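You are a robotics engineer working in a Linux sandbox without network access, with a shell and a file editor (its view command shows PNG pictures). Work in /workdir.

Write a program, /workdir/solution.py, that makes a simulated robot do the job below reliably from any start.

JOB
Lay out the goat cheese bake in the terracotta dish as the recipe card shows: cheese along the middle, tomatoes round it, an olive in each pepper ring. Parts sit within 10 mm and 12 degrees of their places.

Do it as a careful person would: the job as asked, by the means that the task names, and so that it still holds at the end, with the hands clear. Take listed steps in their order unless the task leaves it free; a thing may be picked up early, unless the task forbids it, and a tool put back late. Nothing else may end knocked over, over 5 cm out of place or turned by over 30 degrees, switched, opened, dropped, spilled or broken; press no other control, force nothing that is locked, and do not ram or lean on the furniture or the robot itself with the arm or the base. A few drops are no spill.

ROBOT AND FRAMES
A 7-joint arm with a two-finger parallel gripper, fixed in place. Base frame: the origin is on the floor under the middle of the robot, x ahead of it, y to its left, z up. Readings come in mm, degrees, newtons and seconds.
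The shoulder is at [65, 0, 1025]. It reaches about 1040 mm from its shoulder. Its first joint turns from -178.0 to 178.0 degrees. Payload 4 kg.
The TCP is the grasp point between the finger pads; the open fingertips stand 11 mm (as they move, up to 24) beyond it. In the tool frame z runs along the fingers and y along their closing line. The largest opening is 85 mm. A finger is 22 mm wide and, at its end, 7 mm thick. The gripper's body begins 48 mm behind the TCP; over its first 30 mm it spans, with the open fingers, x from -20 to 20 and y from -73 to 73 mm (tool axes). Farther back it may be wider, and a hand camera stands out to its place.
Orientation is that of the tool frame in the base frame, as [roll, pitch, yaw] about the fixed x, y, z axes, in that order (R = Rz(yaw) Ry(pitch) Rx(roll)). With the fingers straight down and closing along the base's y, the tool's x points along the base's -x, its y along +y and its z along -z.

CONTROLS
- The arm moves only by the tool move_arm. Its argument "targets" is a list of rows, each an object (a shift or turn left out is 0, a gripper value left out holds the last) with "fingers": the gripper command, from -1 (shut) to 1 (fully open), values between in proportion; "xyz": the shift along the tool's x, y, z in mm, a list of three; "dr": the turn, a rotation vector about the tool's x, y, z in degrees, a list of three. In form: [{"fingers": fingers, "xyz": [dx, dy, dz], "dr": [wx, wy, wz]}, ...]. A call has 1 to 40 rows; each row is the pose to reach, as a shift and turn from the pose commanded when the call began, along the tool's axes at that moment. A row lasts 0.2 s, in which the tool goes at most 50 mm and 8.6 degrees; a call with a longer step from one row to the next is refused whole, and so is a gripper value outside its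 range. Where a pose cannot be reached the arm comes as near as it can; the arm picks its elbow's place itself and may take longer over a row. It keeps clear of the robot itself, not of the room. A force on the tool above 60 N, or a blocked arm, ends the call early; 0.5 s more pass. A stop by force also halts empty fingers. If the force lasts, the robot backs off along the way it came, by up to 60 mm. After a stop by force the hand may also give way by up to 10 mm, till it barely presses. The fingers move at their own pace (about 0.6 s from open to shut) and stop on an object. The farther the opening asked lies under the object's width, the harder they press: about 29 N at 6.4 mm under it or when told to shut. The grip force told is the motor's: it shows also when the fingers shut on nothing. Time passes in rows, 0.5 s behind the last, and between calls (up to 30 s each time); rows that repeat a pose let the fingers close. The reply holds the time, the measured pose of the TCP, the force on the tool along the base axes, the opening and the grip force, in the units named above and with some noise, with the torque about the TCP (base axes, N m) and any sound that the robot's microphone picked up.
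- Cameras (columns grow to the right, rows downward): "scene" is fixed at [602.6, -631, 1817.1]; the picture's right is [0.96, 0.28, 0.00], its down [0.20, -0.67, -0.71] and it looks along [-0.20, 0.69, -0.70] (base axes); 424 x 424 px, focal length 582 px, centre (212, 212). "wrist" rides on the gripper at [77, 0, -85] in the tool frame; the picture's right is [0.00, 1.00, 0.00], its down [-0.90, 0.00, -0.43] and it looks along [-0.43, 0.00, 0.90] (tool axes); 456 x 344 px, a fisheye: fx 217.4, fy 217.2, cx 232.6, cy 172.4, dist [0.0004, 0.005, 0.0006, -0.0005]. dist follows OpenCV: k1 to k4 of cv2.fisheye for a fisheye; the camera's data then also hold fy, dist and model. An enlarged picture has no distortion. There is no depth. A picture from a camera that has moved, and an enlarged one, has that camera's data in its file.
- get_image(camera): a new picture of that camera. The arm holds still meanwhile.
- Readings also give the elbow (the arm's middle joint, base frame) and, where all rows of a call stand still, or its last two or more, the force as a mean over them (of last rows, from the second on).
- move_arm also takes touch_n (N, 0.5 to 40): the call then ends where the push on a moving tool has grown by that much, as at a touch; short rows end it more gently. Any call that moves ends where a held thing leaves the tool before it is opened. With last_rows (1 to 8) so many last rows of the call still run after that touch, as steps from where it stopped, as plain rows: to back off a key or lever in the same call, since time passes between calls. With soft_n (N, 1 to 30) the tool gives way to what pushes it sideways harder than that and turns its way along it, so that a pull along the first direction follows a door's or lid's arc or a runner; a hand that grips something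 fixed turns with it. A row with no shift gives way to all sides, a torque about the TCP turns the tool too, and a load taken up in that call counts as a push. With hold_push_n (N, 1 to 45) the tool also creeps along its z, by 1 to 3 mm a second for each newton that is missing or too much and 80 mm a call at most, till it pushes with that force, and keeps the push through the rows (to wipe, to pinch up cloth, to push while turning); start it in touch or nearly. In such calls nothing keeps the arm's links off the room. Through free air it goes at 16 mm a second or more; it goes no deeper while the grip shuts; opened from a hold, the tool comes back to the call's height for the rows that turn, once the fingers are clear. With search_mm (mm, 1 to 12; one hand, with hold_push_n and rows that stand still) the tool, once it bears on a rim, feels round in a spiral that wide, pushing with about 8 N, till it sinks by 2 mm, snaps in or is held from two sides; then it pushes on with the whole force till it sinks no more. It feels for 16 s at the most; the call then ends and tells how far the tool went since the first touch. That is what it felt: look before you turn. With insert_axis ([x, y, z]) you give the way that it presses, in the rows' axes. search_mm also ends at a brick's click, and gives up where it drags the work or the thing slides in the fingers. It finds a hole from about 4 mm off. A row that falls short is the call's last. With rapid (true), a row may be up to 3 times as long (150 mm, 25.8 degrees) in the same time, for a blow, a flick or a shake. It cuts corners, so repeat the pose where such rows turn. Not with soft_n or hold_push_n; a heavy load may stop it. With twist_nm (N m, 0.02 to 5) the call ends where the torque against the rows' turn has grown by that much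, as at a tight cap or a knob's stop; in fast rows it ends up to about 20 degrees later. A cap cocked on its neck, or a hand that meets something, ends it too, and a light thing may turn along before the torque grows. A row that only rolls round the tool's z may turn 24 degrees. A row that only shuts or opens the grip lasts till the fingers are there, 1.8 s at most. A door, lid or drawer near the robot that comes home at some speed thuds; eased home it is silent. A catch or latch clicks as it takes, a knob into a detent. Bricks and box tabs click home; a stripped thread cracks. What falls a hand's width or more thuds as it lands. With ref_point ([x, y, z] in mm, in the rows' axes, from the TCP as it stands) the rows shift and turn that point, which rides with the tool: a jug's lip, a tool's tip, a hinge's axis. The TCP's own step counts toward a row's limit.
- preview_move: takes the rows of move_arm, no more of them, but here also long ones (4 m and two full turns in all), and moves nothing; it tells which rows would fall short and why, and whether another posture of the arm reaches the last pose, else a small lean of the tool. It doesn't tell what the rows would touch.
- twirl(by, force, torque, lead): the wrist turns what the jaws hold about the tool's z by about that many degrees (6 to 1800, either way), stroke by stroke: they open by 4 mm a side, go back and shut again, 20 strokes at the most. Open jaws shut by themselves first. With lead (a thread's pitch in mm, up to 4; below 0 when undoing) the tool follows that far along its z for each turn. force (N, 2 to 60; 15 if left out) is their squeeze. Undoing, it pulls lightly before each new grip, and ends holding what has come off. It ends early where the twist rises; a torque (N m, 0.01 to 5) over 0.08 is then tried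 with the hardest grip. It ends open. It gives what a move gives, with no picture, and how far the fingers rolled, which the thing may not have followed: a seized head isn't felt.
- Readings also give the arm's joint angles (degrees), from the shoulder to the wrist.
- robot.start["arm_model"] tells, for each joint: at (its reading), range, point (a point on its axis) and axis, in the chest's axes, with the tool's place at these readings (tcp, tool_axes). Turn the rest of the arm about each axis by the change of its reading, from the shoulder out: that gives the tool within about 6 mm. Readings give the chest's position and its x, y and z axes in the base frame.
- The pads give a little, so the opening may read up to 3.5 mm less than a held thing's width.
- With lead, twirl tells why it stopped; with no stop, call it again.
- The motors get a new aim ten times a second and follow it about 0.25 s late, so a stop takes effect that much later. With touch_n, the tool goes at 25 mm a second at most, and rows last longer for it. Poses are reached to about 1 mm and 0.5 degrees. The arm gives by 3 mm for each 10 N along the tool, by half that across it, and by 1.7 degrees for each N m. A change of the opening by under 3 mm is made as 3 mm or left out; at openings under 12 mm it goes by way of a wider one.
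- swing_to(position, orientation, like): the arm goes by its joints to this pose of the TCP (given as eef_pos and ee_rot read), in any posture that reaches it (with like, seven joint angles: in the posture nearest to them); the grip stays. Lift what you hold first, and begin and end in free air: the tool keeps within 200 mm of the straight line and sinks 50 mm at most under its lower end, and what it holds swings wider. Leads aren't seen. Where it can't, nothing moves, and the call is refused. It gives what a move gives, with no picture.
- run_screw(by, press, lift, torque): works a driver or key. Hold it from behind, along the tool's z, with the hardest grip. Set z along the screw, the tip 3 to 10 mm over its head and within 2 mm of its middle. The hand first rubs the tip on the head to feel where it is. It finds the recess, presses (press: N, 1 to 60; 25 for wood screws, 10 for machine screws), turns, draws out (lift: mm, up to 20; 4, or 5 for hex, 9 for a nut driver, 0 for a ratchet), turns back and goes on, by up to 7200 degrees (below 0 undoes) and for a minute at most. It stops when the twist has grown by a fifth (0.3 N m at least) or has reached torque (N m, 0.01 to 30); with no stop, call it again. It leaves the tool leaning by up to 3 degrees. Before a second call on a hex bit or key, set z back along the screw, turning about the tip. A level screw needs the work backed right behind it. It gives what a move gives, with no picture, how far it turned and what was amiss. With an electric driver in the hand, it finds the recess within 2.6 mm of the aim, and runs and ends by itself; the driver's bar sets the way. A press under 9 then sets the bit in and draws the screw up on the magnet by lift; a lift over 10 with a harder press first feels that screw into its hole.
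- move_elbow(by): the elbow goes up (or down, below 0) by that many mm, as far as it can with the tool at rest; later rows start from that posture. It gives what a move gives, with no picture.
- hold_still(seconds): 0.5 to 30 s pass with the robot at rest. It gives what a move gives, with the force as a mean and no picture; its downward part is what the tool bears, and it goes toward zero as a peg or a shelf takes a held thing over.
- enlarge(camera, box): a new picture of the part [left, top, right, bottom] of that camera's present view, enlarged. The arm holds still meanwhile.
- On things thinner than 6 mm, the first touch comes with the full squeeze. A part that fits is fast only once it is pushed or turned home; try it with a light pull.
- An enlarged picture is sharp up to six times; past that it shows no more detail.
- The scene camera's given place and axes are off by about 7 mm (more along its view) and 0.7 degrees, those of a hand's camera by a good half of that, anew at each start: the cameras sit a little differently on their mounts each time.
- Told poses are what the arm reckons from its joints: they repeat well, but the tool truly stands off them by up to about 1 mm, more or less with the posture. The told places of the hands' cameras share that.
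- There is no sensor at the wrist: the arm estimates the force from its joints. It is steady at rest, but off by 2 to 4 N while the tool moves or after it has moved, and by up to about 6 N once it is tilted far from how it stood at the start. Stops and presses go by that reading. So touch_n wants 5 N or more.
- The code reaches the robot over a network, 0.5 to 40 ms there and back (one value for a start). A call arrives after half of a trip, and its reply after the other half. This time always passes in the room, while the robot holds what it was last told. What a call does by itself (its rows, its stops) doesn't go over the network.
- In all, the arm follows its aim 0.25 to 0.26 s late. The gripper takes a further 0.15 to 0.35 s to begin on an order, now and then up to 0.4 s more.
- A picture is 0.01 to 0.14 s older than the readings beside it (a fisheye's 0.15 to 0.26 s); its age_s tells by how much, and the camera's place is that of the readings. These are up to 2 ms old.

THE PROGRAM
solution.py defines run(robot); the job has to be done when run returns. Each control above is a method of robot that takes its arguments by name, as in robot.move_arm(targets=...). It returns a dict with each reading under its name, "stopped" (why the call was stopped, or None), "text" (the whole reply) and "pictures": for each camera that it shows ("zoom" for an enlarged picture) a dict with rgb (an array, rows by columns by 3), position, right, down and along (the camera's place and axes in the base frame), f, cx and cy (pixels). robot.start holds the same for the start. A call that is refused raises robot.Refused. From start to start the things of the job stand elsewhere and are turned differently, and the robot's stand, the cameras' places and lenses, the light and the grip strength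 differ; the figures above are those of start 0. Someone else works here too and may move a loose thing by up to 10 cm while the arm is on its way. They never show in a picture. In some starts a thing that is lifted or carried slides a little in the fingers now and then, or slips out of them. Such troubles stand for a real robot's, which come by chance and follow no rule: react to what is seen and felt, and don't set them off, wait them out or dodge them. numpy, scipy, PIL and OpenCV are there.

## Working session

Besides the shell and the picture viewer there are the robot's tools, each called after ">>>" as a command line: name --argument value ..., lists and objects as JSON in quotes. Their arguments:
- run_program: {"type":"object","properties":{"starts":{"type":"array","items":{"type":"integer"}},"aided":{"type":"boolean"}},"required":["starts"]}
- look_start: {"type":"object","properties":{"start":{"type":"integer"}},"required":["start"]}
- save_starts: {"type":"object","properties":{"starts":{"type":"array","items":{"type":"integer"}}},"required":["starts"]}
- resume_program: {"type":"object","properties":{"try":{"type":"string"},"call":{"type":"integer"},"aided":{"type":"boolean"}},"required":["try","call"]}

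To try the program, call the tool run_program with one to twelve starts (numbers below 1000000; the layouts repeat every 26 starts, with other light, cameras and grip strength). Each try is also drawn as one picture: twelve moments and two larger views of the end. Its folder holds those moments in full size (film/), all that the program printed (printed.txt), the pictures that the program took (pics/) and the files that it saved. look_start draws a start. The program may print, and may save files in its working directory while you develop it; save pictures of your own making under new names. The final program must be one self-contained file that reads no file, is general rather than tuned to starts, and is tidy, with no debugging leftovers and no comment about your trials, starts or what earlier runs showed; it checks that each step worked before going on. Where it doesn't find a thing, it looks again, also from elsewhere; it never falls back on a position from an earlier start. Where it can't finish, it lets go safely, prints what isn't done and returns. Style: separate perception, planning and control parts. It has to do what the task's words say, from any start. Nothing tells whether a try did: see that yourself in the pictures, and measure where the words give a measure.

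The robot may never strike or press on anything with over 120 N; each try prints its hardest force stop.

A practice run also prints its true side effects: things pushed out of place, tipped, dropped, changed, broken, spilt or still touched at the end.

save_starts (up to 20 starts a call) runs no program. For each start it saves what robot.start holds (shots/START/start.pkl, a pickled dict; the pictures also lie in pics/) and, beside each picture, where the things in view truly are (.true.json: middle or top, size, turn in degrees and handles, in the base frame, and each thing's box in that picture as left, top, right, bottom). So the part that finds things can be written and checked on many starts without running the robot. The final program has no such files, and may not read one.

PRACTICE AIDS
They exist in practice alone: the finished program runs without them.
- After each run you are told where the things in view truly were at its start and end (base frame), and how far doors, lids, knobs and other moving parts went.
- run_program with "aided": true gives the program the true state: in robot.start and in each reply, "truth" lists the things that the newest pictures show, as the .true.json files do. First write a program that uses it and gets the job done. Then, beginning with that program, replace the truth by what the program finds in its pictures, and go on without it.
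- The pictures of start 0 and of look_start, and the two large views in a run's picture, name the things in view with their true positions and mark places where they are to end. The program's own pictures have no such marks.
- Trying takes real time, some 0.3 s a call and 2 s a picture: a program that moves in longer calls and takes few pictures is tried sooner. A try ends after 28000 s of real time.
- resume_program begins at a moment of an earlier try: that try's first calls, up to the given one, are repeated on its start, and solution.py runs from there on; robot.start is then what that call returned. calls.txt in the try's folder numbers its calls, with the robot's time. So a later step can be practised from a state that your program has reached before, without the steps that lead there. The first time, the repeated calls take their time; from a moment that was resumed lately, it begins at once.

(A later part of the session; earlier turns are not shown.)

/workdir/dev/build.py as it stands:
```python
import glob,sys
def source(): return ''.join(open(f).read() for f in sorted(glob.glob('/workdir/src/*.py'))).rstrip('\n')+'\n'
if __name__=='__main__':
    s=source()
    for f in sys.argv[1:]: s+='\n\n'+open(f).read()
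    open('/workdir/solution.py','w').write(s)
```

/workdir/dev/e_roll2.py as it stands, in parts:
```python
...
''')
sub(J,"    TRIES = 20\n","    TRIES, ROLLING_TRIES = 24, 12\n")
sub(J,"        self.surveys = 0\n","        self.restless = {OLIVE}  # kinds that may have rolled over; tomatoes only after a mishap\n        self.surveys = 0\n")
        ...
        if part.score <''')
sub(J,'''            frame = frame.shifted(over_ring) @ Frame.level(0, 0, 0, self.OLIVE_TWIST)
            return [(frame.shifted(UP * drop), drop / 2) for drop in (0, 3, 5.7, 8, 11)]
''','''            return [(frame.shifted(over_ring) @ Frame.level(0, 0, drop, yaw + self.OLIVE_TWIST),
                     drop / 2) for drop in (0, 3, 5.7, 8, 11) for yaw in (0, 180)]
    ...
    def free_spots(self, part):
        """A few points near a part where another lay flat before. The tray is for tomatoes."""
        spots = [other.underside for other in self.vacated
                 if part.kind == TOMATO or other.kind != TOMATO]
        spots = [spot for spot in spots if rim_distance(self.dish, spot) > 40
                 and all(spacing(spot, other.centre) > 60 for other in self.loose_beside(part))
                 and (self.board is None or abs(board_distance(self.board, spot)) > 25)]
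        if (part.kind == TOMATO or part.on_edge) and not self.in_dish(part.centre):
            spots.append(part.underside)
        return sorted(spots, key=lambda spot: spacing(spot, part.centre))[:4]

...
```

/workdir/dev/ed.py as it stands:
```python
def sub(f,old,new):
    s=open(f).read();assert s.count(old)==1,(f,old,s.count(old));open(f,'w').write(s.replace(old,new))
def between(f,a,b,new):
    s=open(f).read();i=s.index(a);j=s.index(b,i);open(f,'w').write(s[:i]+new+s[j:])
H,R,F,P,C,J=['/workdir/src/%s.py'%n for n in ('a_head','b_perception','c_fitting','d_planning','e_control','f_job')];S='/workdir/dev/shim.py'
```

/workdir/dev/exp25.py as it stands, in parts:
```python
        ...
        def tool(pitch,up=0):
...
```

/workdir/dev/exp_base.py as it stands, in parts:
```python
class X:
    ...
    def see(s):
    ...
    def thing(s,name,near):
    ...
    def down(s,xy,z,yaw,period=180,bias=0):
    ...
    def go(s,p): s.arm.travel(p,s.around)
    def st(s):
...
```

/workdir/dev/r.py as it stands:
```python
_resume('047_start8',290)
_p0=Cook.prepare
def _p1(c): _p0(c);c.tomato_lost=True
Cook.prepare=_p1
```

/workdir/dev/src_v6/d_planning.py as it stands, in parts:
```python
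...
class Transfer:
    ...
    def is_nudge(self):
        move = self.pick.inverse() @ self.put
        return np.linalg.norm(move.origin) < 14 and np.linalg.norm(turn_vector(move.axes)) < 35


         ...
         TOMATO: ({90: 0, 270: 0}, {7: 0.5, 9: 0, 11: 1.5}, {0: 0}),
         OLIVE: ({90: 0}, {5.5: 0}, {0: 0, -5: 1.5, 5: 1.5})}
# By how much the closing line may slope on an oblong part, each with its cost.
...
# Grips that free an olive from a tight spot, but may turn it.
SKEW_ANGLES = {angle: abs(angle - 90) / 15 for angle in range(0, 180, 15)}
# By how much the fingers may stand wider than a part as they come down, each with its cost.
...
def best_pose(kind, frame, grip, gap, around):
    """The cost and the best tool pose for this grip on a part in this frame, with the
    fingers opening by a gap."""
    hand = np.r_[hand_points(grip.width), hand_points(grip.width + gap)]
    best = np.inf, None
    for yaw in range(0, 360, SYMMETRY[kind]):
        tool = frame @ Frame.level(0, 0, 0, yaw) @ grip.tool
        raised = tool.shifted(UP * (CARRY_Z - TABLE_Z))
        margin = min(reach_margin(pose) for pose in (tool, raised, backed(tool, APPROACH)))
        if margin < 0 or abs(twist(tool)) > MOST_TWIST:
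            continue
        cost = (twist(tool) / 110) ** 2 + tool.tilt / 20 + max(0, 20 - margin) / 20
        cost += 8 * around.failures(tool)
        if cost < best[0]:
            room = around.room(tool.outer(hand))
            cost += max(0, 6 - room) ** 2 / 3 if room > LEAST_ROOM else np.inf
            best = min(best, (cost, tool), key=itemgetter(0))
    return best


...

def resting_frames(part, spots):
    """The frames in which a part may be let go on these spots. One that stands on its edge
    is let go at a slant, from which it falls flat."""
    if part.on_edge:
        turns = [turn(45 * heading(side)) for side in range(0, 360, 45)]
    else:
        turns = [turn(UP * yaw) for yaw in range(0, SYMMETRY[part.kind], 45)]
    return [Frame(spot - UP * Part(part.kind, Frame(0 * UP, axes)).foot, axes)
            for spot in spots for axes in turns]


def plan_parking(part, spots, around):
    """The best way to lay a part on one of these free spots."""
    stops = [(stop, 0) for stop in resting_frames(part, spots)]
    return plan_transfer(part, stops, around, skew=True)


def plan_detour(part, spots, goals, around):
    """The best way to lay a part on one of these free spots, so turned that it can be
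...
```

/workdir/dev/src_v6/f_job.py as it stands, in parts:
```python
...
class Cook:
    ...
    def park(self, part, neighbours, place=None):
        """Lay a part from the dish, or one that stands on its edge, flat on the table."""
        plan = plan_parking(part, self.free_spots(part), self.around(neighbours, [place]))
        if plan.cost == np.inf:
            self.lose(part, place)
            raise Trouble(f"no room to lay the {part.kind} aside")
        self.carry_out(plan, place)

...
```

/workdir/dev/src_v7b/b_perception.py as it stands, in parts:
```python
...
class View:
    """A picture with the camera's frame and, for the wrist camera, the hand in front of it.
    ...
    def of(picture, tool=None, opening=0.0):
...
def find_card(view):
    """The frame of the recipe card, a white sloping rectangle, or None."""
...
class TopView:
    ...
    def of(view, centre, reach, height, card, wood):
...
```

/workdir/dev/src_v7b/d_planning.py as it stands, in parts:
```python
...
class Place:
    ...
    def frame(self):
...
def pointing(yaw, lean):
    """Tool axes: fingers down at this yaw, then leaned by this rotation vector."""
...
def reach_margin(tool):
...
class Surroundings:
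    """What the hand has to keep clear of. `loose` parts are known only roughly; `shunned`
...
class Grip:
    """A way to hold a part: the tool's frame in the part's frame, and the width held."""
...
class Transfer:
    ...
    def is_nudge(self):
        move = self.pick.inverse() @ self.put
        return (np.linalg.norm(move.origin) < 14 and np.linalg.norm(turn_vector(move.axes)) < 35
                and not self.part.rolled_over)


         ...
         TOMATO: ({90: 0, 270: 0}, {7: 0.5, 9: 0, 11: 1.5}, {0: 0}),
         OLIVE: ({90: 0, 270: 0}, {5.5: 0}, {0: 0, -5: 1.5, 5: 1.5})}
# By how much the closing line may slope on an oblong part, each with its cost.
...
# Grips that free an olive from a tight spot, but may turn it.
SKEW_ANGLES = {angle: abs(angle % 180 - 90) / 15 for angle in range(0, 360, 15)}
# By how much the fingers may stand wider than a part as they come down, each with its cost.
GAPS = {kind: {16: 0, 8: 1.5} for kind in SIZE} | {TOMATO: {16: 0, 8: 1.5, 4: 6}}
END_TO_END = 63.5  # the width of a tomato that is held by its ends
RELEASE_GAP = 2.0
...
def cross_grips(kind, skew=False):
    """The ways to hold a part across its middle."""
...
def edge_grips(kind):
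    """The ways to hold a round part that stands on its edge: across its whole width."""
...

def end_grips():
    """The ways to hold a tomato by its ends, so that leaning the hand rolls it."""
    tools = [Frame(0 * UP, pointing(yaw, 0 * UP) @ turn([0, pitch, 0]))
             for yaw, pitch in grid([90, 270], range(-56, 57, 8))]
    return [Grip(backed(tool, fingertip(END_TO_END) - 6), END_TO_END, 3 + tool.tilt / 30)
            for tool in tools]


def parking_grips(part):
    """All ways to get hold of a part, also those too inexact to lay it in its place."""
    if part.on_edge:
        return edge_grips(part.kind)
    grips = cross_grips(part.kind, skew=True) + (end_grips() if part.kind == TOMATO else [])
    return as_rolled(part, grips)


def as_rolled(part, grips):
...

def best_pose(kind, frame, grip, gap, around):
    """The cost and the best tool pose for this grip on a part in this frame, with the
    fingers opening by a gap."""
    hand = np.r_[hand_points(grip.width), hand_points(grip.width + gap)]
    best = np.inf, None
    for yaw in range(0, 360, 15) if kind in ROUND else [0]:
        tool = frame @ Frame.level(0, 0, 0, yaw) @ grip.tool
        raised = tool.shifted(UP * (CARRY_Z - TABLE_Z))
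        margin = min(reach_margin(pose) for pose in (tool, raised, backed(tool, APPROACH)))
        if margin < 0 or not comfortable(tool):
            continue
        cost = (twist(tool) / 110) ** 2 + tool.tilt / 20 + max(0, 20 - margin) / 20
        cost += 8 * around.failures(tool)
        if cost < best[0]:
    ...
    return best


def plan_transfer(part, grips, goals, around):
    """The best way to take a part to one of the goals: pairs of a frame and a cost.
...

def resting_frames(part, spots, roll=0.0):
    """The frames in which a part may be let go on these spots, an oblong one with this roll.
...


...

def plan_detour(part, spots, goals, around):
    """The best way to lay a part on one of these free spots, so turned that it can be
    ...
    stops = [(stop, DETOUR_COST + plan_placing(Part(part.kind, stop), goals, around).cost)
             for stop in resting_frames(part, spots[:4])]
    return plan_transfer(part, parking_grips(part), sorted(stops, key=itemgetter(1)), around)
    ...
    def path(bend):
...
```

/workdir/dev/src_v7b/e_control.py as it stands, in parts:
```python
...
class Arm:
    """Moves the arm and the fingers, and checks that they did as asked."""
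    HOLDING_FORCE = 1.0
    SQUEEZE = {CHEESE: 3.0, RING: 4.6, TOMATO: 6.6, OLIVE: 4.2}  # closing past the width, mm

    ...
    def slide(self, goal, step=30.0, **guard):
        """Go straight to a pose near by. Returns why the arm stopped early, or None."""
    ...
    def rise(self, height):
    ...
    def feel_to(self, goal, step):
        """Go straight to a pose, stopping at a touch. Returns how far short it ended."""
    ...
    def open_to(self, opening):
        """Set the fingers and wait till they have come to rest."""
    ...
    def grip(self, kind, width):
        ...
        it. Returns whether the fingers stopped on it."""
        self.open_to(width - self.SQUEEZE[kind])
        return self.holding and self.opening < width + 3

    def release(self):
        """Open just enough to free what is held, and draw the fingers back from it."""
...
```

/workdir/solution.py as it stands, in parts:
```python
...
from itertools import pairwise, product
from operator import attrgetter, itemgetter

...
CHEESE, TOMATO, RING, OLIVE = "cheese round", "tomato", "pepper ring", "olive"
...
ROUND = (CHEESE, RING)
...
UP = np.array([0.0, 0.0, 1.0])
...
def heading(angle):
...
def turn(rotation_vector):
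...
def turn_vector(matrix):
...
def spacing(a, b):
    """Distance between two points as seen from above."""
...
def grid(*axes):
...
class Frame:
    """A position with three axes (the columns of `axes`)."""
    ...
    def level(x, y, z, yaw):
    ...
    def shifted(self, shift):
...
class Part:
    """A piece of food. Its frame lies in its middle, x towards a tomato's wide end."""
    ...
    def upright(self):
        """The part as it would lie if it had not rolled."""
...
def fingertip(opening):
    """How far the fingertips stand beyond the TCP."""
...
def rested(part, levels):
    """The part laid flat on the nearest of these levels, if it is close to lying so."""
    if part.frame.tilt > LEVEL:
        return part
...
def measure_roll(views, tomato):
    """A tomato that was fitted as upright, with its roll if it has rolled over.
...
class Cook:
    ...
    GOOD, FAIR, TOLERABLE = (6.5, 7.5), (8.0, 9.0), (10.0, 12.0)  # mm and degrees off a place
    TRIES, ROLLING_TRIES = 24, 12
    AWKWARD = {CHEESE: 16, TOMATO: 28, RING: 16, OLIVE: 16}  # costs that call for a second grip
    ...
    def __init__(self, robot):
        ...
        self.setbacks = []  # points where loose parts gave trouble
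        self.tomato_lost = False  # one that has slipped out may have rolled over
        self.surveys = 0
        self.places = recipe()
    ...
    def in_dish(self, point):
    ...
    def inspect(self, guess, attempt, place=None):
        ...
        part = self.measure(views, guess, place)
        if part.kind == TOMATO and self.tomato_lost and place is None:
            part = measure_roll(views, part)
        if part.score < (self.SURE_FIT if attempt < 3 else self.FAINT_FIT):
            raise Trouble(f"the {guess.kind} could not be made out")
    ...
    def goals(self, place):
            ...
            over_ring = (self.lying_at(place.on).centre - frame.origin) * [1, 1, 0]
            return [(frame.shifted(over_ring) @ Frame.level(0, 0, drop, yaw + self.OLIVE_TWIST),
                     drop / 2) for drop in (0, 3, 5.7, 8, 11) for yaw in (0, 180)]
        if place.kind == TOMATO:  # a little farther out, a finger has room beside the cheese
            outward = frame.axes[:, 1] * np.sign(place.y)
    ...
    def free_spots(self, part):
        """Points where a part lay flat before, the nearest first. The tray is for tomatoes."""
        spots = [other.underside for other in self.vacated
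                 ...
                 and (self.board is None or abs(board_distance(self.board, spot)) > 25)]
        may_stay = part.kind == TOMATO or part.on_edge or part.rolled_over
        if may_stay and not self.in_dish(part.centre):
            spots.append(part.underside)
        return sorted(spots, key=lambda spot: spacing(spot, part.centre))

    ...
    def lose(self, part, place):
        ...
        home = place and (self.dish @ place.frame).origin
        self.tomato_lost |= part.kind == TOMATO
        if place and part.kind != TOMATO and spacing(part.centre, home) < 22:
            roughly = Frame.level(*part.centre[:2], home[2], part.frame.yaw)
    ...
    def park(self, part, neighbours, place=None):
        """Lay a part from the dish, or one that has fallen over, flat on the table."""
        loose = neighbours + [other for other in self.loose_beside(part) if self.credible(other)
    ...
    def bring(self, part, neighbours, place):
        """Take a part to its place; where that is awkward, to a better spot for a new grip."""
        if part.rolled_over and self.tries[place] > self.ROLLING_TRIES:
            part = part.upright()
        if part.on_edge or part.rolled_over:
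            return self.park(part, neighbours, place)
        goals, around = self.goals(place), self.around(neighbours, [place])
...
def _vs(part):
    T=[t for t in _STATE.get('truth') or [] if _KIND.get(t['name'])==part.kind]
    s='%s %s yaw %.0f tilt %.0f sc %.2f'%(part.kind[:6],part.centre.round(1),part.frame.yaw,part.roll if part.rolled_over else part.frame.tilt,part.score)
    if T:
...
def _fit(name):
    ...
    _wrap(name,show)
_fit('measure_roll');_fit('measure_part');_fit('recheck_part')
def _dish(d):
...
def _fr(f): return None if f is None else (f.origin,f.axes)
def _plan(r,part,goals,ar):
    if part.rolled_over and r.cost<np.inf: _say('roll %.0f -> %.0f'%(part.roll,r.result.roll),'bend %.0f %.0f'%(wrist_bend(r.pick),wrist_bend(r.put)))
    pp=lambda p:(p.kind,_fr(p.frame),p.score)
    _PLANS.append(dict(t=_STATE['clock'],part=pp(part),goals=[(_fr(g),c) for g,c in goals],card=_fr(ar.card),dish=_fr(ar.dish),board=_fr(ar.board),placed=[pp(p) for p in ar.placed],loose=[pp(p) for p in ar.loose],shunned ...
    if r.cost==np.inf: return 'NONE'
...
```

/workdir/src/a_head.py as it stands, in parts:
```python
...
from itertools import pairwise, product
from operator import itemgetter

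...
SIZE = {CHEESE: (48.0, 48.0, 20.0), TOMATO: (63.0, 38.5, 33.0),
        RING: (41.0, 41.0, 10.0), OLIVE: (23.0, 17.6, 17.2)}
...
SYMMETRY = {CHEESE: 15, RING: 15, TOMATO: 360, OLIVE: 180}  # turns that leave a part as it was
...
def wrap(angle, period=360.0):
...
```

```bash
cd /workdir/dev; cat > /tmp/e3.py <<'E'
import sys; sys.path.insert(0,'/workdir/dev')
from ed import *
sub(H,"from operator import itemgetter","from operator import attrgetter, itemgetter")
sub(P,'''        return (np.linalg.norm(move.origin) < 14 and np.linalg.norm(turn_vector(move.axes)) < 35
                and not self.part.rolled_over)
''','''        return np.linalg.norm(move.origin) < 14 and np.linalg.norm(turn_vector(move.axes)) < 35
''')
sub(P,"OLIVE: ({90: 0, 270: 0}, {5.5: 0}","OLIVE: ({90: 0}, {5.5: 0}")
sub(P,"SKEW_ANGLES = {angle: abs(angle % 180 - 90) / 15 for angle in range(0, 360, 15)}","SKEW_ANGLES = {angle: abs(angle - 90) / 15 for angle in range(0, 180, 15)}")
sub(P,"END_TO_END = 63.5  # the width of a tomato that is held by its ends","END_TO_END = 59.0  # the width of a tomato that is held by its ends")
between(P,'def end_grips','def best_pose','''def end_grips():
    """The ways to hold a tomato by its ends, where the fingers have no room beside it."""
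    turns = [pointing(yaw, 0 * UP) @ turn([0, pitch, 0])
             for yaw, pitch in grid([90, 270], range(-32, 33, 8))]
    tools = [Frame(axes @ [0, 0, 6 - fingertip(END_TO_END)], axes) for axes in turns]
    return [Grip(tool, END_TO_END, 6 + tool.tilt / 8) for tool in tools]


def parking_grips(part):
    """All ways to get hold of a part, also those too inexact to lay it in its place."""
    if part.on_edge:
        return edge_grips(part.kind)
    return cross_grips(part.kind, skew=True) + (end_grips() if part.kind == TOMATO else [])


''')
sub(P,"for yaw in range(0, 360, 15) if kind in ROUND else [0]:","for yaw in range(0, 360, SYMMETRY[kind]):")
between(P,'def resting_frames','def plan_detour','''def resting_frames(part, spots):
    """The frames in which a part may be let go on these spots. One that stands on its edge
    is let go at a slant, from which it falls flat."""
    if part.on_edge:
        turns = [turn(45 * heading(side)) for side in range(0, 360, 45)]
    else:
        turns = [turn(UP * yaw) for yaw in range(0, SYMMETRY[part.kind], 45)]
    return [Frame(spot - UP * Part(part.kind, Frame(0 * UP, axes)).foot, axes)
            for spot in spots for axes in turns]


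def plan_parking(part, spots, around):
    """The best way to lay a part on one of these free spots."""
    stops = [(stop, 0) for stop in resting_frames(part, spots)]
    return plan_transfer(part, parking_grips(part), stops, around)


''')
sub(P,"resting_frames(part, spots[:4])]","resting_frames(part, spots)]")
sub(J,"TRIES, ROLLING_TRIES = 24, 12","TRIES = 20")
sub(J,'''        self.tomato_lost = False  # one that has slipped out may have rolled over
''','')
sub(J,'''        if part.kind == TOMATO and self.tomato_lost and place is None:
            part = measure_roll(views, part)
''','')
sub(J,'''            return [(frame.shifted(over_ring) @ Frame.level(0, 0, drop, yaw + self.OLIVE_TWIST),
                     drop / 2) for drop in (0, 3, 5.7, 8, 11) for yaw in (0, 180)]
''','''            frame = frame.shifted(over_ring) @ Frame.level(0, 0, 0, self.OLIVE_TWIST)
            return [(frame.shifted(UP * drop), drop / 2) for drop in (0, 3, 5.7, 8, 11)]
''')
sub(J,'''"""Points where a part lay flat before, the nearest first. The tray is for tomatoes."""''','''"""A few points near a part where one lay flat before. The tray is for tomatoes."""''')
sub(J,'''        may_stay = part.kind == TOMATO or part.on_edge or part.rolled_over
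        if may_stay and not self.in_dish(part.centre):
''','''        if (part.kind == TOMATO or part.on_edge) and not self.in_dish(part.centre):
''')
sub(J,"return sorted(spots, key=lambda spot: spacing(spot, part.centre))","return sorted(spots, key=lambda spot: spacing(spot, part.centre))[:4]")
sub(J,'''        self.tomato_lost |= part.kind == TOMATO
''','')
sub(J,"or one that has fallen over, flat","or one that stands on its edge, flat")
sub(J,'''        if part.rolled_over and self.tries[place] > self.ROLLING_TRIES:
            part = part.upright()
        if part.on_edge or part.rolled_over:
''','''        if part.on_edge:
''')
sub(S,"part.roll if part.rolled_over else part.frame.tilt","part.frame.tilt")
sub(S,"_fit('measure_roll');","")
between(S,"    if part.rolled_over and r.cost","    pp=lambda p:(p.kind,_fr(p.frame),p.score)\n    _PLANS","")
E
python3 /tmp/e3.py; cd ..; python3 dev/build.py; python3 -m pyflakes solution.py 2>&1 | head; grep -n 'roll' solution.py; diff dev/src_v6/d_planning.py src/d_planning.py | head -150; cat dev/exp_base.py; cat dev/exp32.py
```

```text
python3.13: No module named pyflakes
539:        return points, unit(np.roll(points, -1, 0) - np.roll(points, 1, 0))
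1004:    rolls, pitches = ROLLS.get(kind, {0: 0}), range(-32, 33, 8)
1007:    for angle, tips, aside, roll, pitch in product(angles, heights, sides, rolls, pitches):
1008:        axes = turn(UP * (angle + 90)) @ FINGERS_DOWN @ turn([roll, 0, 0]) @ turn([0, pitch, 0])
1018:        cost += rolls[roll] + abs(pitch) / 8 + max(0, firm_depth - beyond_middle)
47,48c47,49
< WRIST_BACK = 309.5
< LEAST_STRETCH, MOST_STRETCH, MOST_TWIST = 280.0, 722.0, 138.0
---
> UPPER_ARM, FOREARM, WRIST_BACK = 420.8, 314.3, 309.5
> LEAST_STRETCH, MOST_STRETCH = 280.0, 722.0
> MOST_TWIST, MOST_TILT, LEAST_BEND = 138.0, 58.0, 6.0
81a83,97
> def wrist_bend(tool):
>     """How far the hand hangs down from the line of the forearm, with the elbow up.
>     Below 0 the wrist would flip over."""
>     stretch = np.linalg.norm(wrist(tool))
>     cosine = (FOREARM ** 2 + stretch ** 2 - UPPER_ARM ** 2) / (2 * FOREARM * stretch)
>     forearm = np.arccos(np.clip(cosine, -1, 1)) - np.arcsin(wrist(tool)[2] / stretch)
>     hand = np.arctan2(-tool.axes[2, 2], tool.axes[:, 2] @ heading(bearing(wrist(tool))))
>     return np.degrees(hand - forearm)
> 
> 
> def comfortable(tool):
>     return (abs(twist(tool)) < MOST_TWIST and wrist_bend(tool) > LEAST_BEND
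>             and tool.axes[2, 2] < -np.cos(np.radians(MOST_TILT)))
> 
> 
88c104
<     """Points on the fingers, the gripper's body and the camera, in the tool frame."""
---
>     """Points on the fingers, the gripper's body, the camera and the wrist, in the tool frame."""
94c110,111
<                  grid([55, 110], [-30, 0, 30], [-65, -160]), 50 * SPOKES[::4] - 180 * UP]
---
>                  grid([55, 110], [-30, 0, 30], [-65, -160]),
>                  50 * SPOKES[::4] - 180 * UP, 55 * SPOKES[::4] - WRIST_BACK * UP]
113c130
<         room above a flat top counts fourfold."""
---
>         room above a flat top counts fourfold. The hand may not straddle the dish's wall."""
118a136
>         beside_wall = np.minimum(wall, above(SAUCE_Z)) if np.median(rim) < -4 else rim
120c138
<                 np.maximum.reduce([rim, points[:, 2] - RIM_Z, np.minimum(wall, above(SAUCE_Z))])]
---
>                 np.maximum(beside_wall, points[:, 2] - RIM_Z)]
182a201
> END_TO_END = 59.0  # the width of a tomato that is held by its ends
189,190c208,209
< def grips(kind, skew):
<     """The ways to hold a part, the cheapest first."""
---
> def cross_grips(kind, skew=False):
>     """The ways to hold a part across its middle."""
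204a224,225
>         if kind == TOMATO:  # it is lopsided: narrower where the closing line rises to its left
>             width += np.interp(axes[2, 1] / axes[1, 1], [-0.17, 0, 0.17], [0.7, 0, -2.0])
209c230
<     return sorted(found, key=lambda grip: grip.cost)
---
>     return found
218a240,254
> def end_grips():
>     """The ways to hold a tomato by its ends, where the fingers have no room beside it."""
>     turns = [pointing(yaw, 0 * UP) @ turn([0, pitch, 0])
>              for yaw, pitch in grid([90, 270], range(-32, 33, 8))]
>     tools = [Frame(axes @ [0, 0, 6 - fingertip(END_TO_END)], axes) for axes in turns]
>     return [Grip(tool, END_TO_END, 6 + tool.tilt / 8) for tool in tools]
> 
> 
> def parking_grips(part):
>     """All ways to get hold of a part, also those too inexact to lay it in its place."""
>     if part.on_edge:
>         return edge_grips(part.kind)
>     return cross_grips(part.kind, skew=True) + (end_grips() if part.kind == TOMATO else [])
> 
> 
228c264
<         if margin < 0 or abs(twist(tool)) > MOST_TWIST:
---
>         if margin < 0 or not comfortable(tool):
239c275
< def plan_transfer(part, goals, around, skew=False):
---
> def plan_transfer(part, grips, goals, around):
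243c279
<     for grip in edge_grips(part.kind) if part.on_edge else grips(part.kind, skew):
---
>     for grip in sorted(grips, key=attrgetter("cost")):
256a293,297
> def plan_placing(part, goals, around):
>     """The best way to take a part straight to its place."""
>     return plan_transfer(part, cross_grips(part.kind), goals, around)
> 
> 
271c312
<     return plan_transfer(part, stops, around, skew=True)
---
>     return plan_transfer(part, parking_grips(part), stops, around)
277c318
<     stops = [(stop, DETOUR_COST + plan_transfer(Part(part.kind, stop), goals, around).cost)
---
>     stops = [(stop, DETOUR_COST + plan_placing(Part(part.kind, stop), goals, around).cost)
279c320
<     return plan_transfer(part, sorted(stops, key=itemgetter(1)), around, skew=True)
---
>     return plan_transfer(part, parking_grips(part), sorted(stops, key=itemgetter(1)), around)
class X:
    def __init__(s,robot):
        s.r=robot;s.arm=Arm(robot);s.around=Surroundings(Frame.level(5000,5000,0,45));s.truth=robot.start.get('truth');np.set_printoptions(suppress=True,precision=1)
    def see(s):
        s.truth=s.r.get_image(camera='wrist')['truth']
    def thing(s,name,near):
        return min((t for t in s.truth if name in t['name']),key=lambda t:spacing(t['centre'],near))
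    def down(s,xy,z,yaw,period=180,bias=0):
        b=bearing(np.array([xy[0],xy[1],0])-SHOULDER)+bias
        return Frame(np.array([xy[0],xy[1],z],float),pointing(b+wrap(yaw-b,period),np.zeros(3)))
    def go(s,p): s.arm.travel(p,s.around)
    def st(s):
        r=s.arm.reading;return '%.1f>%.1f:%.1f%s'%(s.arm.aimed_opening,r['opening'],r['gripper_force'],'!' if r['stopped'] else '')
    def wait(s,t=1.0):
        s.arm.reading=s.r.hold_still(seconds=t)
    def set(s,o):
        s.arm.aimed_opening=o;s.arm.follow([s.arm.pose]);a=s.st();s.wait();return a+' ~'+s.st().split('>')[1]
import time,os
def run(robot):
    for v in range(99):
        try: os.mkdir('/tmp/var32_%d'%v);break
        except FileExistsError: pass
    x=X(robot);arm=x.arm;arm.rise(1075);rng=np.random.default_rng()
    card=find_card(View.of(robot.start['pictures']['scene']));x.around=Surroundings(card)
    T=robot.start['truth'];log=open('trace.txt','w')
    items=[t for t in T if 'tomato' in t['name']]
    def call(targets,**kw):
        t0=arm.reading['clock']
        arm.reading=r=robot.move_arm(targets=[{'fingers':o/42.5-1,'xyz':[dx,0,0]} for o,dx in targets],**kw);arm.aimed_opening=targets[-1][0]
        return st()+'(%.1f)'%(r['clock']-t0)
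    def st(): r=arm.reading;return '%.1f:%.0f%s'%(r['opening'],r['gripper_force'],'!'*bool(r['stopped']))
    def still(t=.5): x.wait(t);return st()
    A,N,low,dx=VARS[v%len(VARS)]
    print('aim',A,'low',low,'dx',dx,file=log)
    for k,t in enumerate(items):
      try:
        w=38.5
        def at(t):
            p=x.down(t['centre'],t['foot_top_z'][0]+low+fingertip(w),t['yaw'])
            if reach_margin(p.shifted(UP*60))<10:
                c=Frame(np.array(t['centre'],float),p.axes)
                p=max((c@Frame(np.zeros(3),turn([0,a,0]))@c.inverse()@p for a in (-14,14)),key=reach_margin).shifted(UP*2)
            return p
        arm.aimed_opening=w+16;x.go(at(t).shifted(UP*60))
        p=at(t)@Frame.level(*rng.uniform(-1,1,2),0,rng.uniform(-1,1))@Frame.level(dx,0,0,0);x.go(p.shifted(UP*60))
        arm.slide(p,8);out=[]
        for n in range(N):
            if n: call([(w+16,0)]);arm.follow([p@Frame.level(0,rng.uniform(.3,1.5)*(-1)**n,0,rng.uniform(1,2.5)*(-1)**n)])
            time.sleep(rng.uniform(0,.1));out.append(call([(A,0)]*3)+'>'+still())
            if arm.reading['gripper_force']<2.5: out.append('BROKEN');break
        print(' '.join(out),file=log,flush=True)
        call([(w+16,0)]*2);arm.slide(p.shifted(UP*60),20)
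      except (Trouble,robot.Refused) as e: print(k,e,file=log,flush=True);arm.rise(860)
    arm.rise(900)
```

```bash
cd /workdir; cat > dev/exp35.py <<'E'
def run(robot):
    x=X(robot);arm=x.arm;arm.rise(1075)
    card=find_card(View.of(robot.start['pictures']['scene']));x.around=Surroundings(card)
    T=robot.start['truth']
    for k,t in enumerate([t for t in T if 'tomato' in t['name']]):
      try:
        p=x.down(t['centre'],t['centre'][2]-6+fingertip(59),t['yaw']+90)
        if reach_margin(p.shifted(UP*60))<5: continue
        arm.aimed_opening=69;x.go(p.shifted(UP*60));miss=arm.feel_to(p,5);out=['%.1f'%miss]
        for a in ((63,59.5,56,52.4) if k%2 else (52.4,)):
            arm.open_to(a);out.append(x.st())
        arm.slide(p.shifted(UP*8),4);arm.slide(p.shifted(UP*50),20);x.see();u=x.thing('tomato',t['centre']);out.append('up '+x.st()+' dz %.0f tilt %.0f dyaw %.0f'%(u['centre'][2]-t['centre'][2],u['tilt'],wrap(u['yaw']-t['yaw'])))
        arm.feel_to(p,4);arm.release();print(*out)
      except (Trouble,robot.Refused) as e: print(k,e);arm.rise(860)
    arm.rise(900)
E
python3 dev/build.py dev/exp_base.py dev/exp35.py
```

```text
(no output)
```

>>> run_program --starts '[8,44]' --aided true

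```text
start 8: the program ran to its end; ended at 126 s after 77 calls; force stops 0; side effects: bake tomato broken; picture: runs/068_start8/film.png
truly, at the start (base frame, mm): terracotta dish middle [360.0, 432.0, 762.0], turned -56.0 degrees; plum tomato middle [-19.0, 614.0, 760.0], turned 40.0 degrees; plum tomato middle [35.0, 543.0, 760.0], turned 47.0 degrees; plum tomato middle [48.0, 666.0, 760.0], turned 44.0 degrees; plum tomato middle [103.0, 594.0, 760.0], turned 31.0 degrees; plum tomato middle [116.0, 717.0, 760.0], turned 33.0 degrees; plum tomato middle [170.0, 646.0, 760.0], turned 46.0 degrees; goat cheese round middle [178.0, 280.0, 750.0], turned -154.0 degrees; pepper ring middle [314.0, 178.0, 745.0], turned -59.0 degrees; black olive middle [591.0, 318.0, 748.0], turned 25.0 degrees; goat cheese round middle [500.0, -62.0, 750.0], turned 121.0 degrees; pepper ring middle [491.0, 182.0, 757.0], turned 90.0 degrees; black olive middle [552.0, 39.0, 760.0], turned 61.0 degrees; goat cheese round middle [646.0, 278.0, 750.0], turned 104.0 degrees; pepper ring middle [392.0, 47.0, 745.0], turned 126.0 degrees; black olive middle [508.0, 109.0, 760.0], turned -69.0 degrees
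truly, at the end (base frame, mm): terracotta dish middle [360.0, 432.0, 762.0], turned -56.0 degrees; plum tomato middle [-18.0, 615.0, 760.0], turned 41.0 degrees; plum tomato middle [35.0, 544.0, 760.0], turned 47.0 degrees; plum tomato middle [48.0, 666.0, 760.0], turned 47.0 degrees; plum tomato middle [103.0, 595.0, 760.0], turned 31.0 degrees; plum tomato middle [116.0, 718.0, 760.0], turned 33.0 degrees; plum tomato middle [170.0, 647.0, 760.0], turned 46.0 degrees; goat cheese round middle [178.0, 280.0, 750.0], turned -154.0 degrees; pepper ring middle [314.0, 178.0, 745.0], turned -59.0 degrees; black olive middle [591.0, 318.0, 748.0], turned 25.0 degrees; pepper ring middle [491.0, 182.0, 757.0], turned 90.0 degrees; pepper ring middle [392.0, 47.0, 745.0], turned 126.0 degrees; draining tray middle [75.0, 630.0, 747.0], turned -53.0 degrees; emptied tomato tin middle [276.0, 912.0, 799.0], turned 35.0 degrees; recipe card middle [536.0, 635.0, 873.0], turned -48.0 degrees
0.6 52.4>55.6:14.7 up 52.4>55.6:13.2 dz 48 tilt 0 dyaw 0
0.7 63.0>63.2:0.1 59.5>60.9:3.3 56.0>59.2:9.2 52.4>55.6:10.4 up 52.4>55.6:9.3 dz 49 tilt 0 dyaw 0
0.6 52.4>55.9:12.7 up 52.4>55.3:13.2 dz 49 tilt 1 dyaw 3
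0.8 63.0>63.2:0.0 59.5>60.9:3.4 56.0>59.2:9.4 52.4>55.6:10.3 up 52.4>55.6:10.0 dz 49 tilt 0 dyaw 0
0.6 63.0>63.6:0.0 59.5>60.4:0.2 56.0>57.1:0.8 52.4>54.7:6.6 up 52.4>54.7:6.4 dz 50 tilt 0 dyaw 0

start 44: the program ran to its end; ended at 137 s after 85 calls; force stops 0; side effects: none; picture: runs/068_start44/film.png
truly, at the start (base frame, mm): terracotta dish middle [355.0, 357.0, 762.0], turned -44.0 degrees; plum tomato middle [19.0, 515.0, 760.0], turned 46.0 degrees; plum tomato middle [80.0, 449.0, 760.0], turned 52.0 degrees; plum tomato middle [81.0, 573.0, 760.0], turned 49.0 degrees; plum tomato middle [142.0, 506.0, 760.0], turned 36.0 degrees; plum tomato middle [144.0, 630.0, 760.0], turned 38.0 degrees; plum tomato middle [205.0, 564.0, 760.0], turned 52.0 degrees; goat cheese round middle [276.0, 197.0, 750.0], turned 134.0 degrees; pepper ring middle [741.0, 93.0, 754.0], turned -153.0 degrees; black olive middle [579.0, 339.0, 748.0], turned -24.0 degrees; goat cheese round middle [701.0, -8.0, 750.0], turned 57.0 degrees; pepper ring middle [653.0, -107.0, 745.0], turned 160.0 degrees; black olive middle [621.0, 129.0, 760.0], turned 21.0 degrees; goat cheese round middle [570.0, 264.0, 762.0], turned -45.0 degrees; pepper ring middle [519.0, -78.0, 745.0], turned 179.0 degrees; black olive middle [656.0, 284.0, 748.0], turned -69.0 degrees
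truly, at the end (base frame, mm): terracotta dish middle [355.0, 357.0, 762.0], turned -44.0 degrees; plum tomato middle [18.0, 515.0, 760.0], turned 46.0 degrees; plum tomato middle [79.0, 450.0, 760.0], turned 52.0 degrees; plum tomato middle [81.0, 573.0, 760.0], turned 49.0 degrees; plum tomato middle [141.0, 506.0, 760.0], turned 36.0 degrees; plum tomato middle [145.0, 629.0, 760.0], turned 38.0 degrees; plum tomato middle [204.0, 563.0, 760.0], turned 51.0 degrees; goat cheese round middle [276.0, 197.0, 750.0], turned 134.0 degrees; pepper ring middle [741.0, 93.0, 754.0], turned -153.0 degrees; black olive middle [579.0, 339.0, 748.0], turned -24.0 degrees; goat cheese round middle [701.0, -8.0, 750.0], turned 57.0 degrees; pepper ring middle [653.0, -107.0, 745.0], turned 160.0 degrees; black olive middle [621.0, 129.0, 760.0], turned 21.0 degrees; goat cheese round middle [570.0, 264.0, 762.0], turned -45.0 degrees; pepper ring middle [519.0, -78.0, 745.0], turned 179.0 degrees; black olive middle [656.0, 284.0, 748.0], turned -69.0 degrees
0.2 52.4>58.4:14.4 up 52.4>58.0:13.9 dz 49 tilt 1 dyaw 0
1.0 63.0>63.2:0.3 59.5>61.2:3.5 56.0>59.6:8.1 52.4>58.4:13.4 up 52.4>58.4:13.7 dz 50 tilt 1 dyaw 0
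0.6 52.4>58.4:12.7 up 52.4>58.4:12.8 dz 48 tilt 0 dyaw 0
0.7 63.0>63.2:0.3 59.5>61.2:3.9 56.0>59.6:7.8 52.4>58.4:14.3 up 52.4>58.0:13.3 dz 49 tilt 0 dyaw 0
0.5 52.4>58.4:14.4 up 52.4>58.0:14.1 dz 49 tilt 1 dyaw 0
0.5 63.0>63.2:0.5 59.5>60.8:3.6 56.0>59.6:8.1 52.4>58.4:14.1 up 52.4>58.4:13.6 dz 49 tilt 0 dyaw -1
```

```bash
cd /workdir/dev; cat > /tmp/e4.py <<'E'
import sys; sys.path.insert(0,'/workdir/dev')
from ed import *
sub(P,"END_TO_END = 59.0  # the width of a tomato that is held by its ends\n","")
between(P,'def end_grips','def parking_grips','''def end_grips():
    """The ways to hold a tomato by its ends, where the fingers have no room beside it."""
    length = SIZE[TOMATO][0]
    turns = [pointing(yaw, 0 * UP) @ turn([0, pitch, 0])
             for yaw, pitch in grid([90, 270], range(-32, 33, 8))]
    tools = [Frame(axes @ [0, 0, 8 - fingertip(length)], axes) for axes in turns]
    return [Grip(tool, length, 6 + tool.tilt / 8) for tool in tools]


''')
sub(C,'''        self.open_to(width - self.SQUEEZE[kind])
''','''        self.open_to(width - self.SQUEEZE[kind])
        if kind == TOMATO and self.reading["gripper_force"] < self.SLACK_FORCE:
            self.open_to(self.aimed_opening - 4)  # one that has rolled over is narrower
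''')
sub(C,"    HOLDING_FORCE = 1.0\n","    HOLDING_FORCE, SLACK_FORCE = 1.0, 3.5\n")
E
python3 /tmp/e4.py; cd ..; echo "_resume('047_start50',201)" > dev/r.py; python3 dev/build.py dev/shim.py dev/r.py
```

```text
(no output)
```

>>> resume_program --try "047_start50" --call 201 --aided true

```text
start 50: the program ran to its end; ended at 1030 s after 461 calls; force stops 0; side effects: none; picture: runs/069_start50/film.png
truly, at the start (base frame, mm): terracotta dish middle [442.0, 421.0, 762.0], turned 59.0 degrees; plum tomato middle [135.0, 621.0, 760.0], turned 40.0 degrees; plum tomato middle [189.0, 549.0, 760.0], turned 46.0 degrees; plum tomato middle [203.0, 672.0, 760.0], turned 44.0 degrees; plum tomato middle [257.0, 600.0, 760.0], turned 30.0 degrees; plum tomato middle [271.0, 723.0, 760.0], turned 32.0 degrees; plum tomato middle [325.0, 651.0, 760.0], turned 46.0 degrees; goat cheese round middle [683.0, 28.0, 762.0], turned 2.0 degrees; pepper ring middle [748.0, 141.0, 757.0], turned 77.0 degrees; black olive middle [759.0, -17.0, 748.0], turned -62.0 degrees; goat cheese round middle [832.0, 225.0, 750.0], turned -46.0 degrees; pepper ring middle [556.0, 23.0, 745.0], turned -127.0 degrees; black olive middle [648.0, 158.0, 760.0], turned -153.0 degrees; goat cheese round middle [660.0, 263.0, 762.0], turned -12.0 degrees; pepper ring middle [517.0, 101.0, 754.0], turned -25.0 degrees; black olive middle [723.0, -57.0, 748.0], turned -38.0 degrees
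truly, at the end (base frame, mm): terracotta dish middle [442.0, 421.0, 762.0], turned 59.0 degrees; plum tomato middle [360.0, 383.0, 768.0], turned 75.0 degrees; plum tomato middle [499.0, 387.0, 768.0], turned 59.0 degrees; plum tomato middle [448.0, 332.0, 768.0], turned 42.0 degrees; plum tomato middle [389.0, 452.0, 768.0], turned 60.0 degrees; plum tomato middle [435.0, 511.0, 768.0], turned 43.0 degrees; plum tomato middle [522.0, 459.0, 768.0], turned 74.0 degrees; goat cheese round middle [443.0, 422.0, 761.0], turned 47.0 degrees; pepper ring middle [471.0, 473.0, 776.0], turned 61.0 degrees; black olive middle [472.0, 472.0, 780.0], turned 60.0 degrees; goat cheese round middle [415.0, 368.0, 761.0], turned -32.0 degrees; pepper ring middle [412.0, 369.0, 776.0], turned -142.0 degrees; black olive middle [414.0, 369.0, 780.0], turned -121.0 degrees; goat cheese round middle [470.0, 471.0, 761.0], turned 3.0 degrees; pepper ring middle [442.0, 421.0, 776.0], turned 7.0 degrees; black olive middle [442.0, 421.0, 780.0], turned 59.0 degrees
Trying again: the tomato at (-74, -51) in the dish is not there.
Trying again: the tomato could not be made out.
Trying again: the tomato could not be made out.
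Trying again: the tomato could not be made out.
Trying again: the tomato could not be made out.
Trying again: the tomato could not be made out.
Trying again: the tomato could not be made out.
Trying again: the tomato at (0, -61) in the dish is not there.
The bake is laid out.
```

```bash
cd /workdir; grep -vE 'find_parts|measure_dish|  #|recheck_part (chee|pepp|oliv)' runs/069_start50/trace.txt | cut -c1-170 | grep -v 'recheck_part tomato.*truetilt 0' | head -75; grep END runs/069_start50/trace.txt
```

```text
   0.0 ==== FILL tomato at (-74, -51) in the dish after call 0
 309.4 measure_part tomato [429.4 320.1 767.8] yaw -32 tilt 0 sc 0.27 | err [-0.6 13.1 -0.2] dyaw -50 truetilt 123
 309.4 measure_part tomato [430.2 319.1 767.8] yaw -31 tilt 0 sc 0.33 | err [ 0.2 12.1 -0.2] dyaw -49 truetilt 123
 314.8 measure_part tomato [433.6 321.9 767.8] yaw -48 tilt 0 sc 0.25 | err [ 3.6 14.9 -0.2] dyaw -66 truetilt 123
 314.8 measure_part tomato [431.5 320.6 767.8] yaw -36 tilt 0 sc 0.33 | err [ 1.5 13.6 -0.2] dyaw -54 truetilt 123
 314.8 TROUBLE the tomato at (-74, -51) in the dish is not there
 320.3 recheck_part tomato [433.6 510.7 768. ] yaw 45 tilt 0 sc 0.58 | err [-1.4 -0.3  0. ] dyaw 2 truetilt 1
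 320.3 ==== FILL tomato at (-74, -51) in the dish after call 15
 325.5 measure_part tomato [428.6 307.6 767.8] yaw 19 tilt 0 sc 0.56 | err [-1.4  0.6 -0.2] dyaw 1 truetilt 123
 325.5 plan_transfer NONE
 325.5 plan_detour 4 w 63.0 open 79.0 cost 6.0/32.2 pick tilt 0 tw 69 put tilt 0 tw 42 room 5.0 36.2 nb 0
 342.1 recheck_part tomato [428.9 307.3 767.9] yaw 20 tilt 0 sc 0.57 | err [-1.1  0.3 -0.1] dyaw 2 truetilt 123
 370.5 recheck_part tomato [433.8 510.5 768.1] yaw 45 tilt 0 sc 0.57 | err [-1.2 -0.5  0.1] dyaw 2 truetilt 1
 370.5 RESULT tomato at (-74, -51) in the dish None
 370.5 ==== FILL tomato at (-74, -51) in the dish after call 41
 376.0 measure_part tomato [680.2  28.3 768.5] yaw 147 tilt 0 sc 0.39 | err [-1.8  1.3 -0.5] dyaw -167 truetilt 123
 376.0 TROUBLE the tomato could not be made out
 382.4 recheck_part tomato [433.8 510.8 768.3] yaw 45 tilt 0 sc 0.59 | err [-1.2 -0.2  0.3] dyaw 2 truetilt 1
 382.4 ==== FILL tomato at (-74, -51) in the dish after call 51
 388.5 measure_part tomato [203.1 671.9 760.5] yaw 44 tilt 0 sc 0.81 | err [ 0.1 -0.1  0.5] dyaw -0 truetilt 0
 388.5 plan_transfer w 36.5 open 52.5 cost 4.4/19.3 pick tilt 10 tw -31 put tilt 10 tw 9 room 47.0 -0.1 nb 1
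 418.6 recheck_part tomato [433.9 510.5 768. ] yaw 44 tilt 0 sc 0.57 | err [-1.1 -0.5 -0. ] dyaw 1 truetilt 1
 418.6 measure_part tomato [447.8 332.1 767.8] yaw 42 tilt 0 sc 0.70 | err [-0.2  0.1 -0.2] dyaw 0 truetilt 0
 418.6 RESULT tomato at (-74, -51) in the dish [0.9 0.9]
 418.6 ==== FILL tomato at (74, -51) in the dish after call 76
 424.3 measure_part tomato [324.9 651.1 760.5] yaw 46 tilt 0 sc 0.80 | err [-0.1  0.1  0.5] dyaw 0 truetilt 0
 424.3 plan_transfer w 36.5 open 52.5 cost 1.0/12.5 pick tilt 10 tw -18 put tilt 10 tw 35 room 39.0 0.4 nb 0
 453.5 recheck_part tomato [433.7 510.4 768. ] yaw 45 tilt 0 sc 0.57 | err [-1.3 -0.6 -0. ] dyaw 2 truetilt 1
 453.5 measure_part tomato [520.6 458.7 767.8] yaw 75 tilt 0 sc 0.65 | err [-1.4 -0.3 -0.2] dyaw 1 truetilt 0
 453.5 RESULT tomato at (74, -51) in the dish [1.9 1. ]
 453.5 ==== FILL tomato at (0, -61) in the dish after call 101
 483.9 recheck_part tomato [434.  510.4 768.1] yaw 45 tilt 0 sc 0.57 | err [-1.  -0.6  0.1] dyaw 2 truetilt 1
 490.0 measure_part tomato [682.8  28.5 768.5] yaw -44 tilt 0 sc 0.40 | err [ 0.8  1.5 -0.5] dyaw 2 truetilt 123
 490.0 TROUBLE the tomato could not be made out
 496.8 recheck_part tomato [433.9 510.4 768.1] yaw 45 tilt 0 sc 0.58 | err [-1.1 -0.6  0.1] dyaw 2 truetilt 1
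 496.8 ==== FILL tomato at (0, -61) in the dish after call 124
 527.5 recheck_part tomato [434.  510.5 767.9] yaw 45 tilt 0 sc 0.60 | err [-1.  -0.5 -0.1] dyaw 2 truetilt 1
 537.5 measure_part tomato [683.6  28.  768.5] yaw 132 tilt 0 sc 0.32 | err [ 1.6  1.  -0.5] dyaw 178 truetilt 123
 537.5 TROUBLE the tomato could not be made out
 570.5 recheck_part tomato [433.7 510.3 768.2] yaw 45 tilt 0 sc 0.59 | err [-1.3 -0.7  0.2] dyaw 2 truetilt 1
 570.5 ==== FILL tomato at (0, -61) in the dish after call 158
 576.1 measure_part tomato [683.3  31.6 768.5] yaw 122 tilt 0 sc 0.34 | err [ 1.3  4.6 -0.5] dyaw 168 truetilt 123
 576.1 TROUBLE the tomato could not be made out
 582.4 recheck_part tomato [433.9 510.3 768. ] yaw 46 tilt 0 sc 0.58 | err [-1.1 -0.7  0. ] dyaw 3 truetilt 1
 582.4 ==== FILL tomato at (0, -61) in the dish after call 168
 612.3 recheck_part tomato [434.2 510.4 768.1] yaw 46 tilt 0 sc 0.48 | err [-0.8 -0.6  0.1] dyaw 3 truetilt 1
 621.3 measure_part tomato [391.4 890.9 756.5] yaw 122 tilt 0 sc 0.33 | err [-43.6 379.9 -11.5] dyaw 79 truetilt 1
 621.3 TROUBLE the tomato could not be made out
 650.9 recheck_part tomato [434.6 511.3 767.8] yaw 44 tilt 0 sc 0.52 | err [-0.4  0.3 -0.2] dyaw 1 truetilt 1
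 650.9 ==== FILL tomato at (0, -61) in the dish after call 201
 680.9 recheck_part tomato [434.  510.  768.1] yaw 44 tilt 0 sc 0.58 | err [-1.  -1.   0.1] dyaw 1 truetilt 1
 689.7 measure_part tomato [401.  879.6 760.5] yaw 151 tilt 0 sc 0.28 | err [-34.  368.6  -7.5] dyaw 108 truetilt 1
 689.7 TROUBLE the tomato could not be made out
 695.6 recheck_part tomato [433.8 510.  768. ] yaw 45 tilt 0 sc 0.58 | err [-1.2 -1.  -0. ] dyaw 2 truetilt 1
 695.6 measure_part tomato [508.3 384.  767.8] yaw -57 tilt 0 sc 0.14 | err [-13.7 -75.   -0.2] dyaw -131 truetilt 0
 695.6 measure_part tomato [507.8 386.1 767.8] yaw -57 tilt 0 sc 0.15 | err [-14.2 -72.9  -0.2] dyaw -131 truetilt 0
 695.6 ==== FILL tomato at (0, -61) in the dish after call 226
 699.9 measure_part tomato [487.4 389.9 767.8] yaw 89 tilt 0 sc 0.13 | err [39.4 57.9 -0.2] dyaw 47 truetilt 0
 699.9 measure_part tomato [485.6 389.6 767.8] yaw 90 tilt 0 sc 0.12 | err [37.6 57.6 -0.2] dyaw 48 truetilt 0
 705.3 measure_part tomato [504.  381.1 767.8] yaw 151 tilt 0 sc 0.12 | err [56.  49.1 -0.2] dyaw 109 truetilt 0
 705.3 measure_part tomato [508.6 383.7 767.8] yaw -59 tilt 0 sc 0.14 | err [-13.4 -75.3  -0.2] dyaw -133 truetilt 0
 705.3 TROUBLE the tomato at (0, -61) in the dish is not there
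 733.6 recheck_part tomato [433.9 510.2 767.9] yaw 46 tilt 0 sc 0.57 | err [-1.1 -0.8 -0.1] dyaw 3 truetilt 1
 733.6 ==== FILL tomato at (0, -61) in the dish after call 249
 762.9 recheck_part tomato [433.9 510.3 768. ] yaw 45 tilt 0 sc 0.61 | err [-1.1 -0.7  0. ] dyaw 2 truetilt 1
 768.8 measure_part tomato [683.   28.3 768.5] yaw -45 tilt 0 sc 0.42 | err [ 1.   1.3 -0.5] dyaw 1 truetilt 123
 768.8 plan_transfer w 38.5 open 54.5 cost 0.0/1.9 pick tilt 0 tw -47 put tilt 0 tw 17 room 46.9 4.6 nb 4
 776.4 recheck_part tomato [680.7  29.1 768.3] yaw -43 tilt 0 sc 0.44 | err [-1.3  2.1 -0.7] dyaw 3 truetilt 123
 802.2 recheck_part tomato [434.1 510.3 768.2] yaw 46 tilt 0 sc 0.56 | err [-0.9 -0.7  0.2] dyaw 3 truetilt 1
 802.2 recheck_part tomato [497.  388.9 767.8] yaw 62 tilt 0 sc 0.45 | err [-2.   1.9 -0.2] dyaw 3 truetilt 123
 802.2 measure_part tomato [496.9 389.  767.8] yaw 62 tilt 0 sc 0.46 | err [-2.1  2.  -0.2] dyaw 3 truetilt 123
 802.2 RESULT tomato at (0, -61) in the dish [3.5 2.9]
 802.2 ==== FILL pepper ring at (-60, 0) in the dish after call 288
 807.8 measure_part pepper [555.1  23.3 745. ] yaw 0 tilt 0 sc 0.82 | err [-0.9  0.3  0. ] dyaw 0 truetilt 0
 807.8 plan_transfer w 41.0 open 57.0 cost 0.0/0.2 pick tilt 0 tw 12 put tilt 0 tw -47 room 6.5 6.8 nb 1
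1030.3 END worst 5.4 1.5 : c4/0 c1/0 c3/0 t1/1 t1/0 t1/1 t1/0 t2/2 t5/0r123 p1/0 p0/0 p2/0 o3/0 o0/0 o1/1
```

```bash
cd /workdir; cat dev/t_refit.py | head -40; cat dev/data.py | head -20; grep -lE '(measure|recheck)_part tomato.*truetilt ([1-9][0-9]+)' runs/0[3-9]*/trace.txt
```

```text
from S import *
from multiprocessing import Pool
kind={k[:3]:k for k in SIZE}[sys.argv[1]]
C=[c for c in pickle.load(open('/tmp/cases_%s.pkl'%sys.argv[1],'rb')) if c['tag']=='inspect']
seen=set();D=[]
for c in C:
    k=(c['run'],*np.round(np.array(c['t']['centre'])/10))
    if k not in seen: seen.add(k);D.append(c)
def one(c):
    V=[view(e).remounted(mount(e['mount'])) for e in c['E']];t=c['t']
    p=measure_part(V,Part(kind,Frame(*c['g'])),may_lean=t['tilt']>3 or int(t['centre'][0])%2==0)
    return (*(p.centre-t['centre']),p.frame.tilt-t['tilt'],p.score,t['centre'][2],t['tilt'])
cv2.setNumThreads(0)
with Pool(2) as P: R=np.array(P.map(one,D))
print(len(R),'z',np.percentile(R[:,2],[0,10,50,90,100]).round(1),'xy',np.percentile(np.hypot(*R.T[:2]),[50,90,100]).round(1),'tilt',np.percentile(R[:,3],[0,10,50,90,100]).round(),'score',np.percentile(R[:,4],[0,10,50]).round(2))
for c,r in zip(D,R):
    if abs(r[2])>3.5 or abs(r[3])>7 or r[4]<.55: print(c['run'],r.round(2))
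import pickle,glob,numpy as np
def logs(pats=('runs/008_*','runs/009_*')):
    return {f.split('/')[1].split('start')[1]:pickle.load(open(f,'rb')) for p in pats for f in sorted(glob.glob(p+'/log.pkl'))}
runs/034_start22/trace.txt
runs/047_start44/trace.txt
runs/047_start50/trace.txt
runs/047_start8/trace.txt
runs/060_start3/trace.txt
runs/067_start8/trace.txt
runs/069_start50/trace.txt
```

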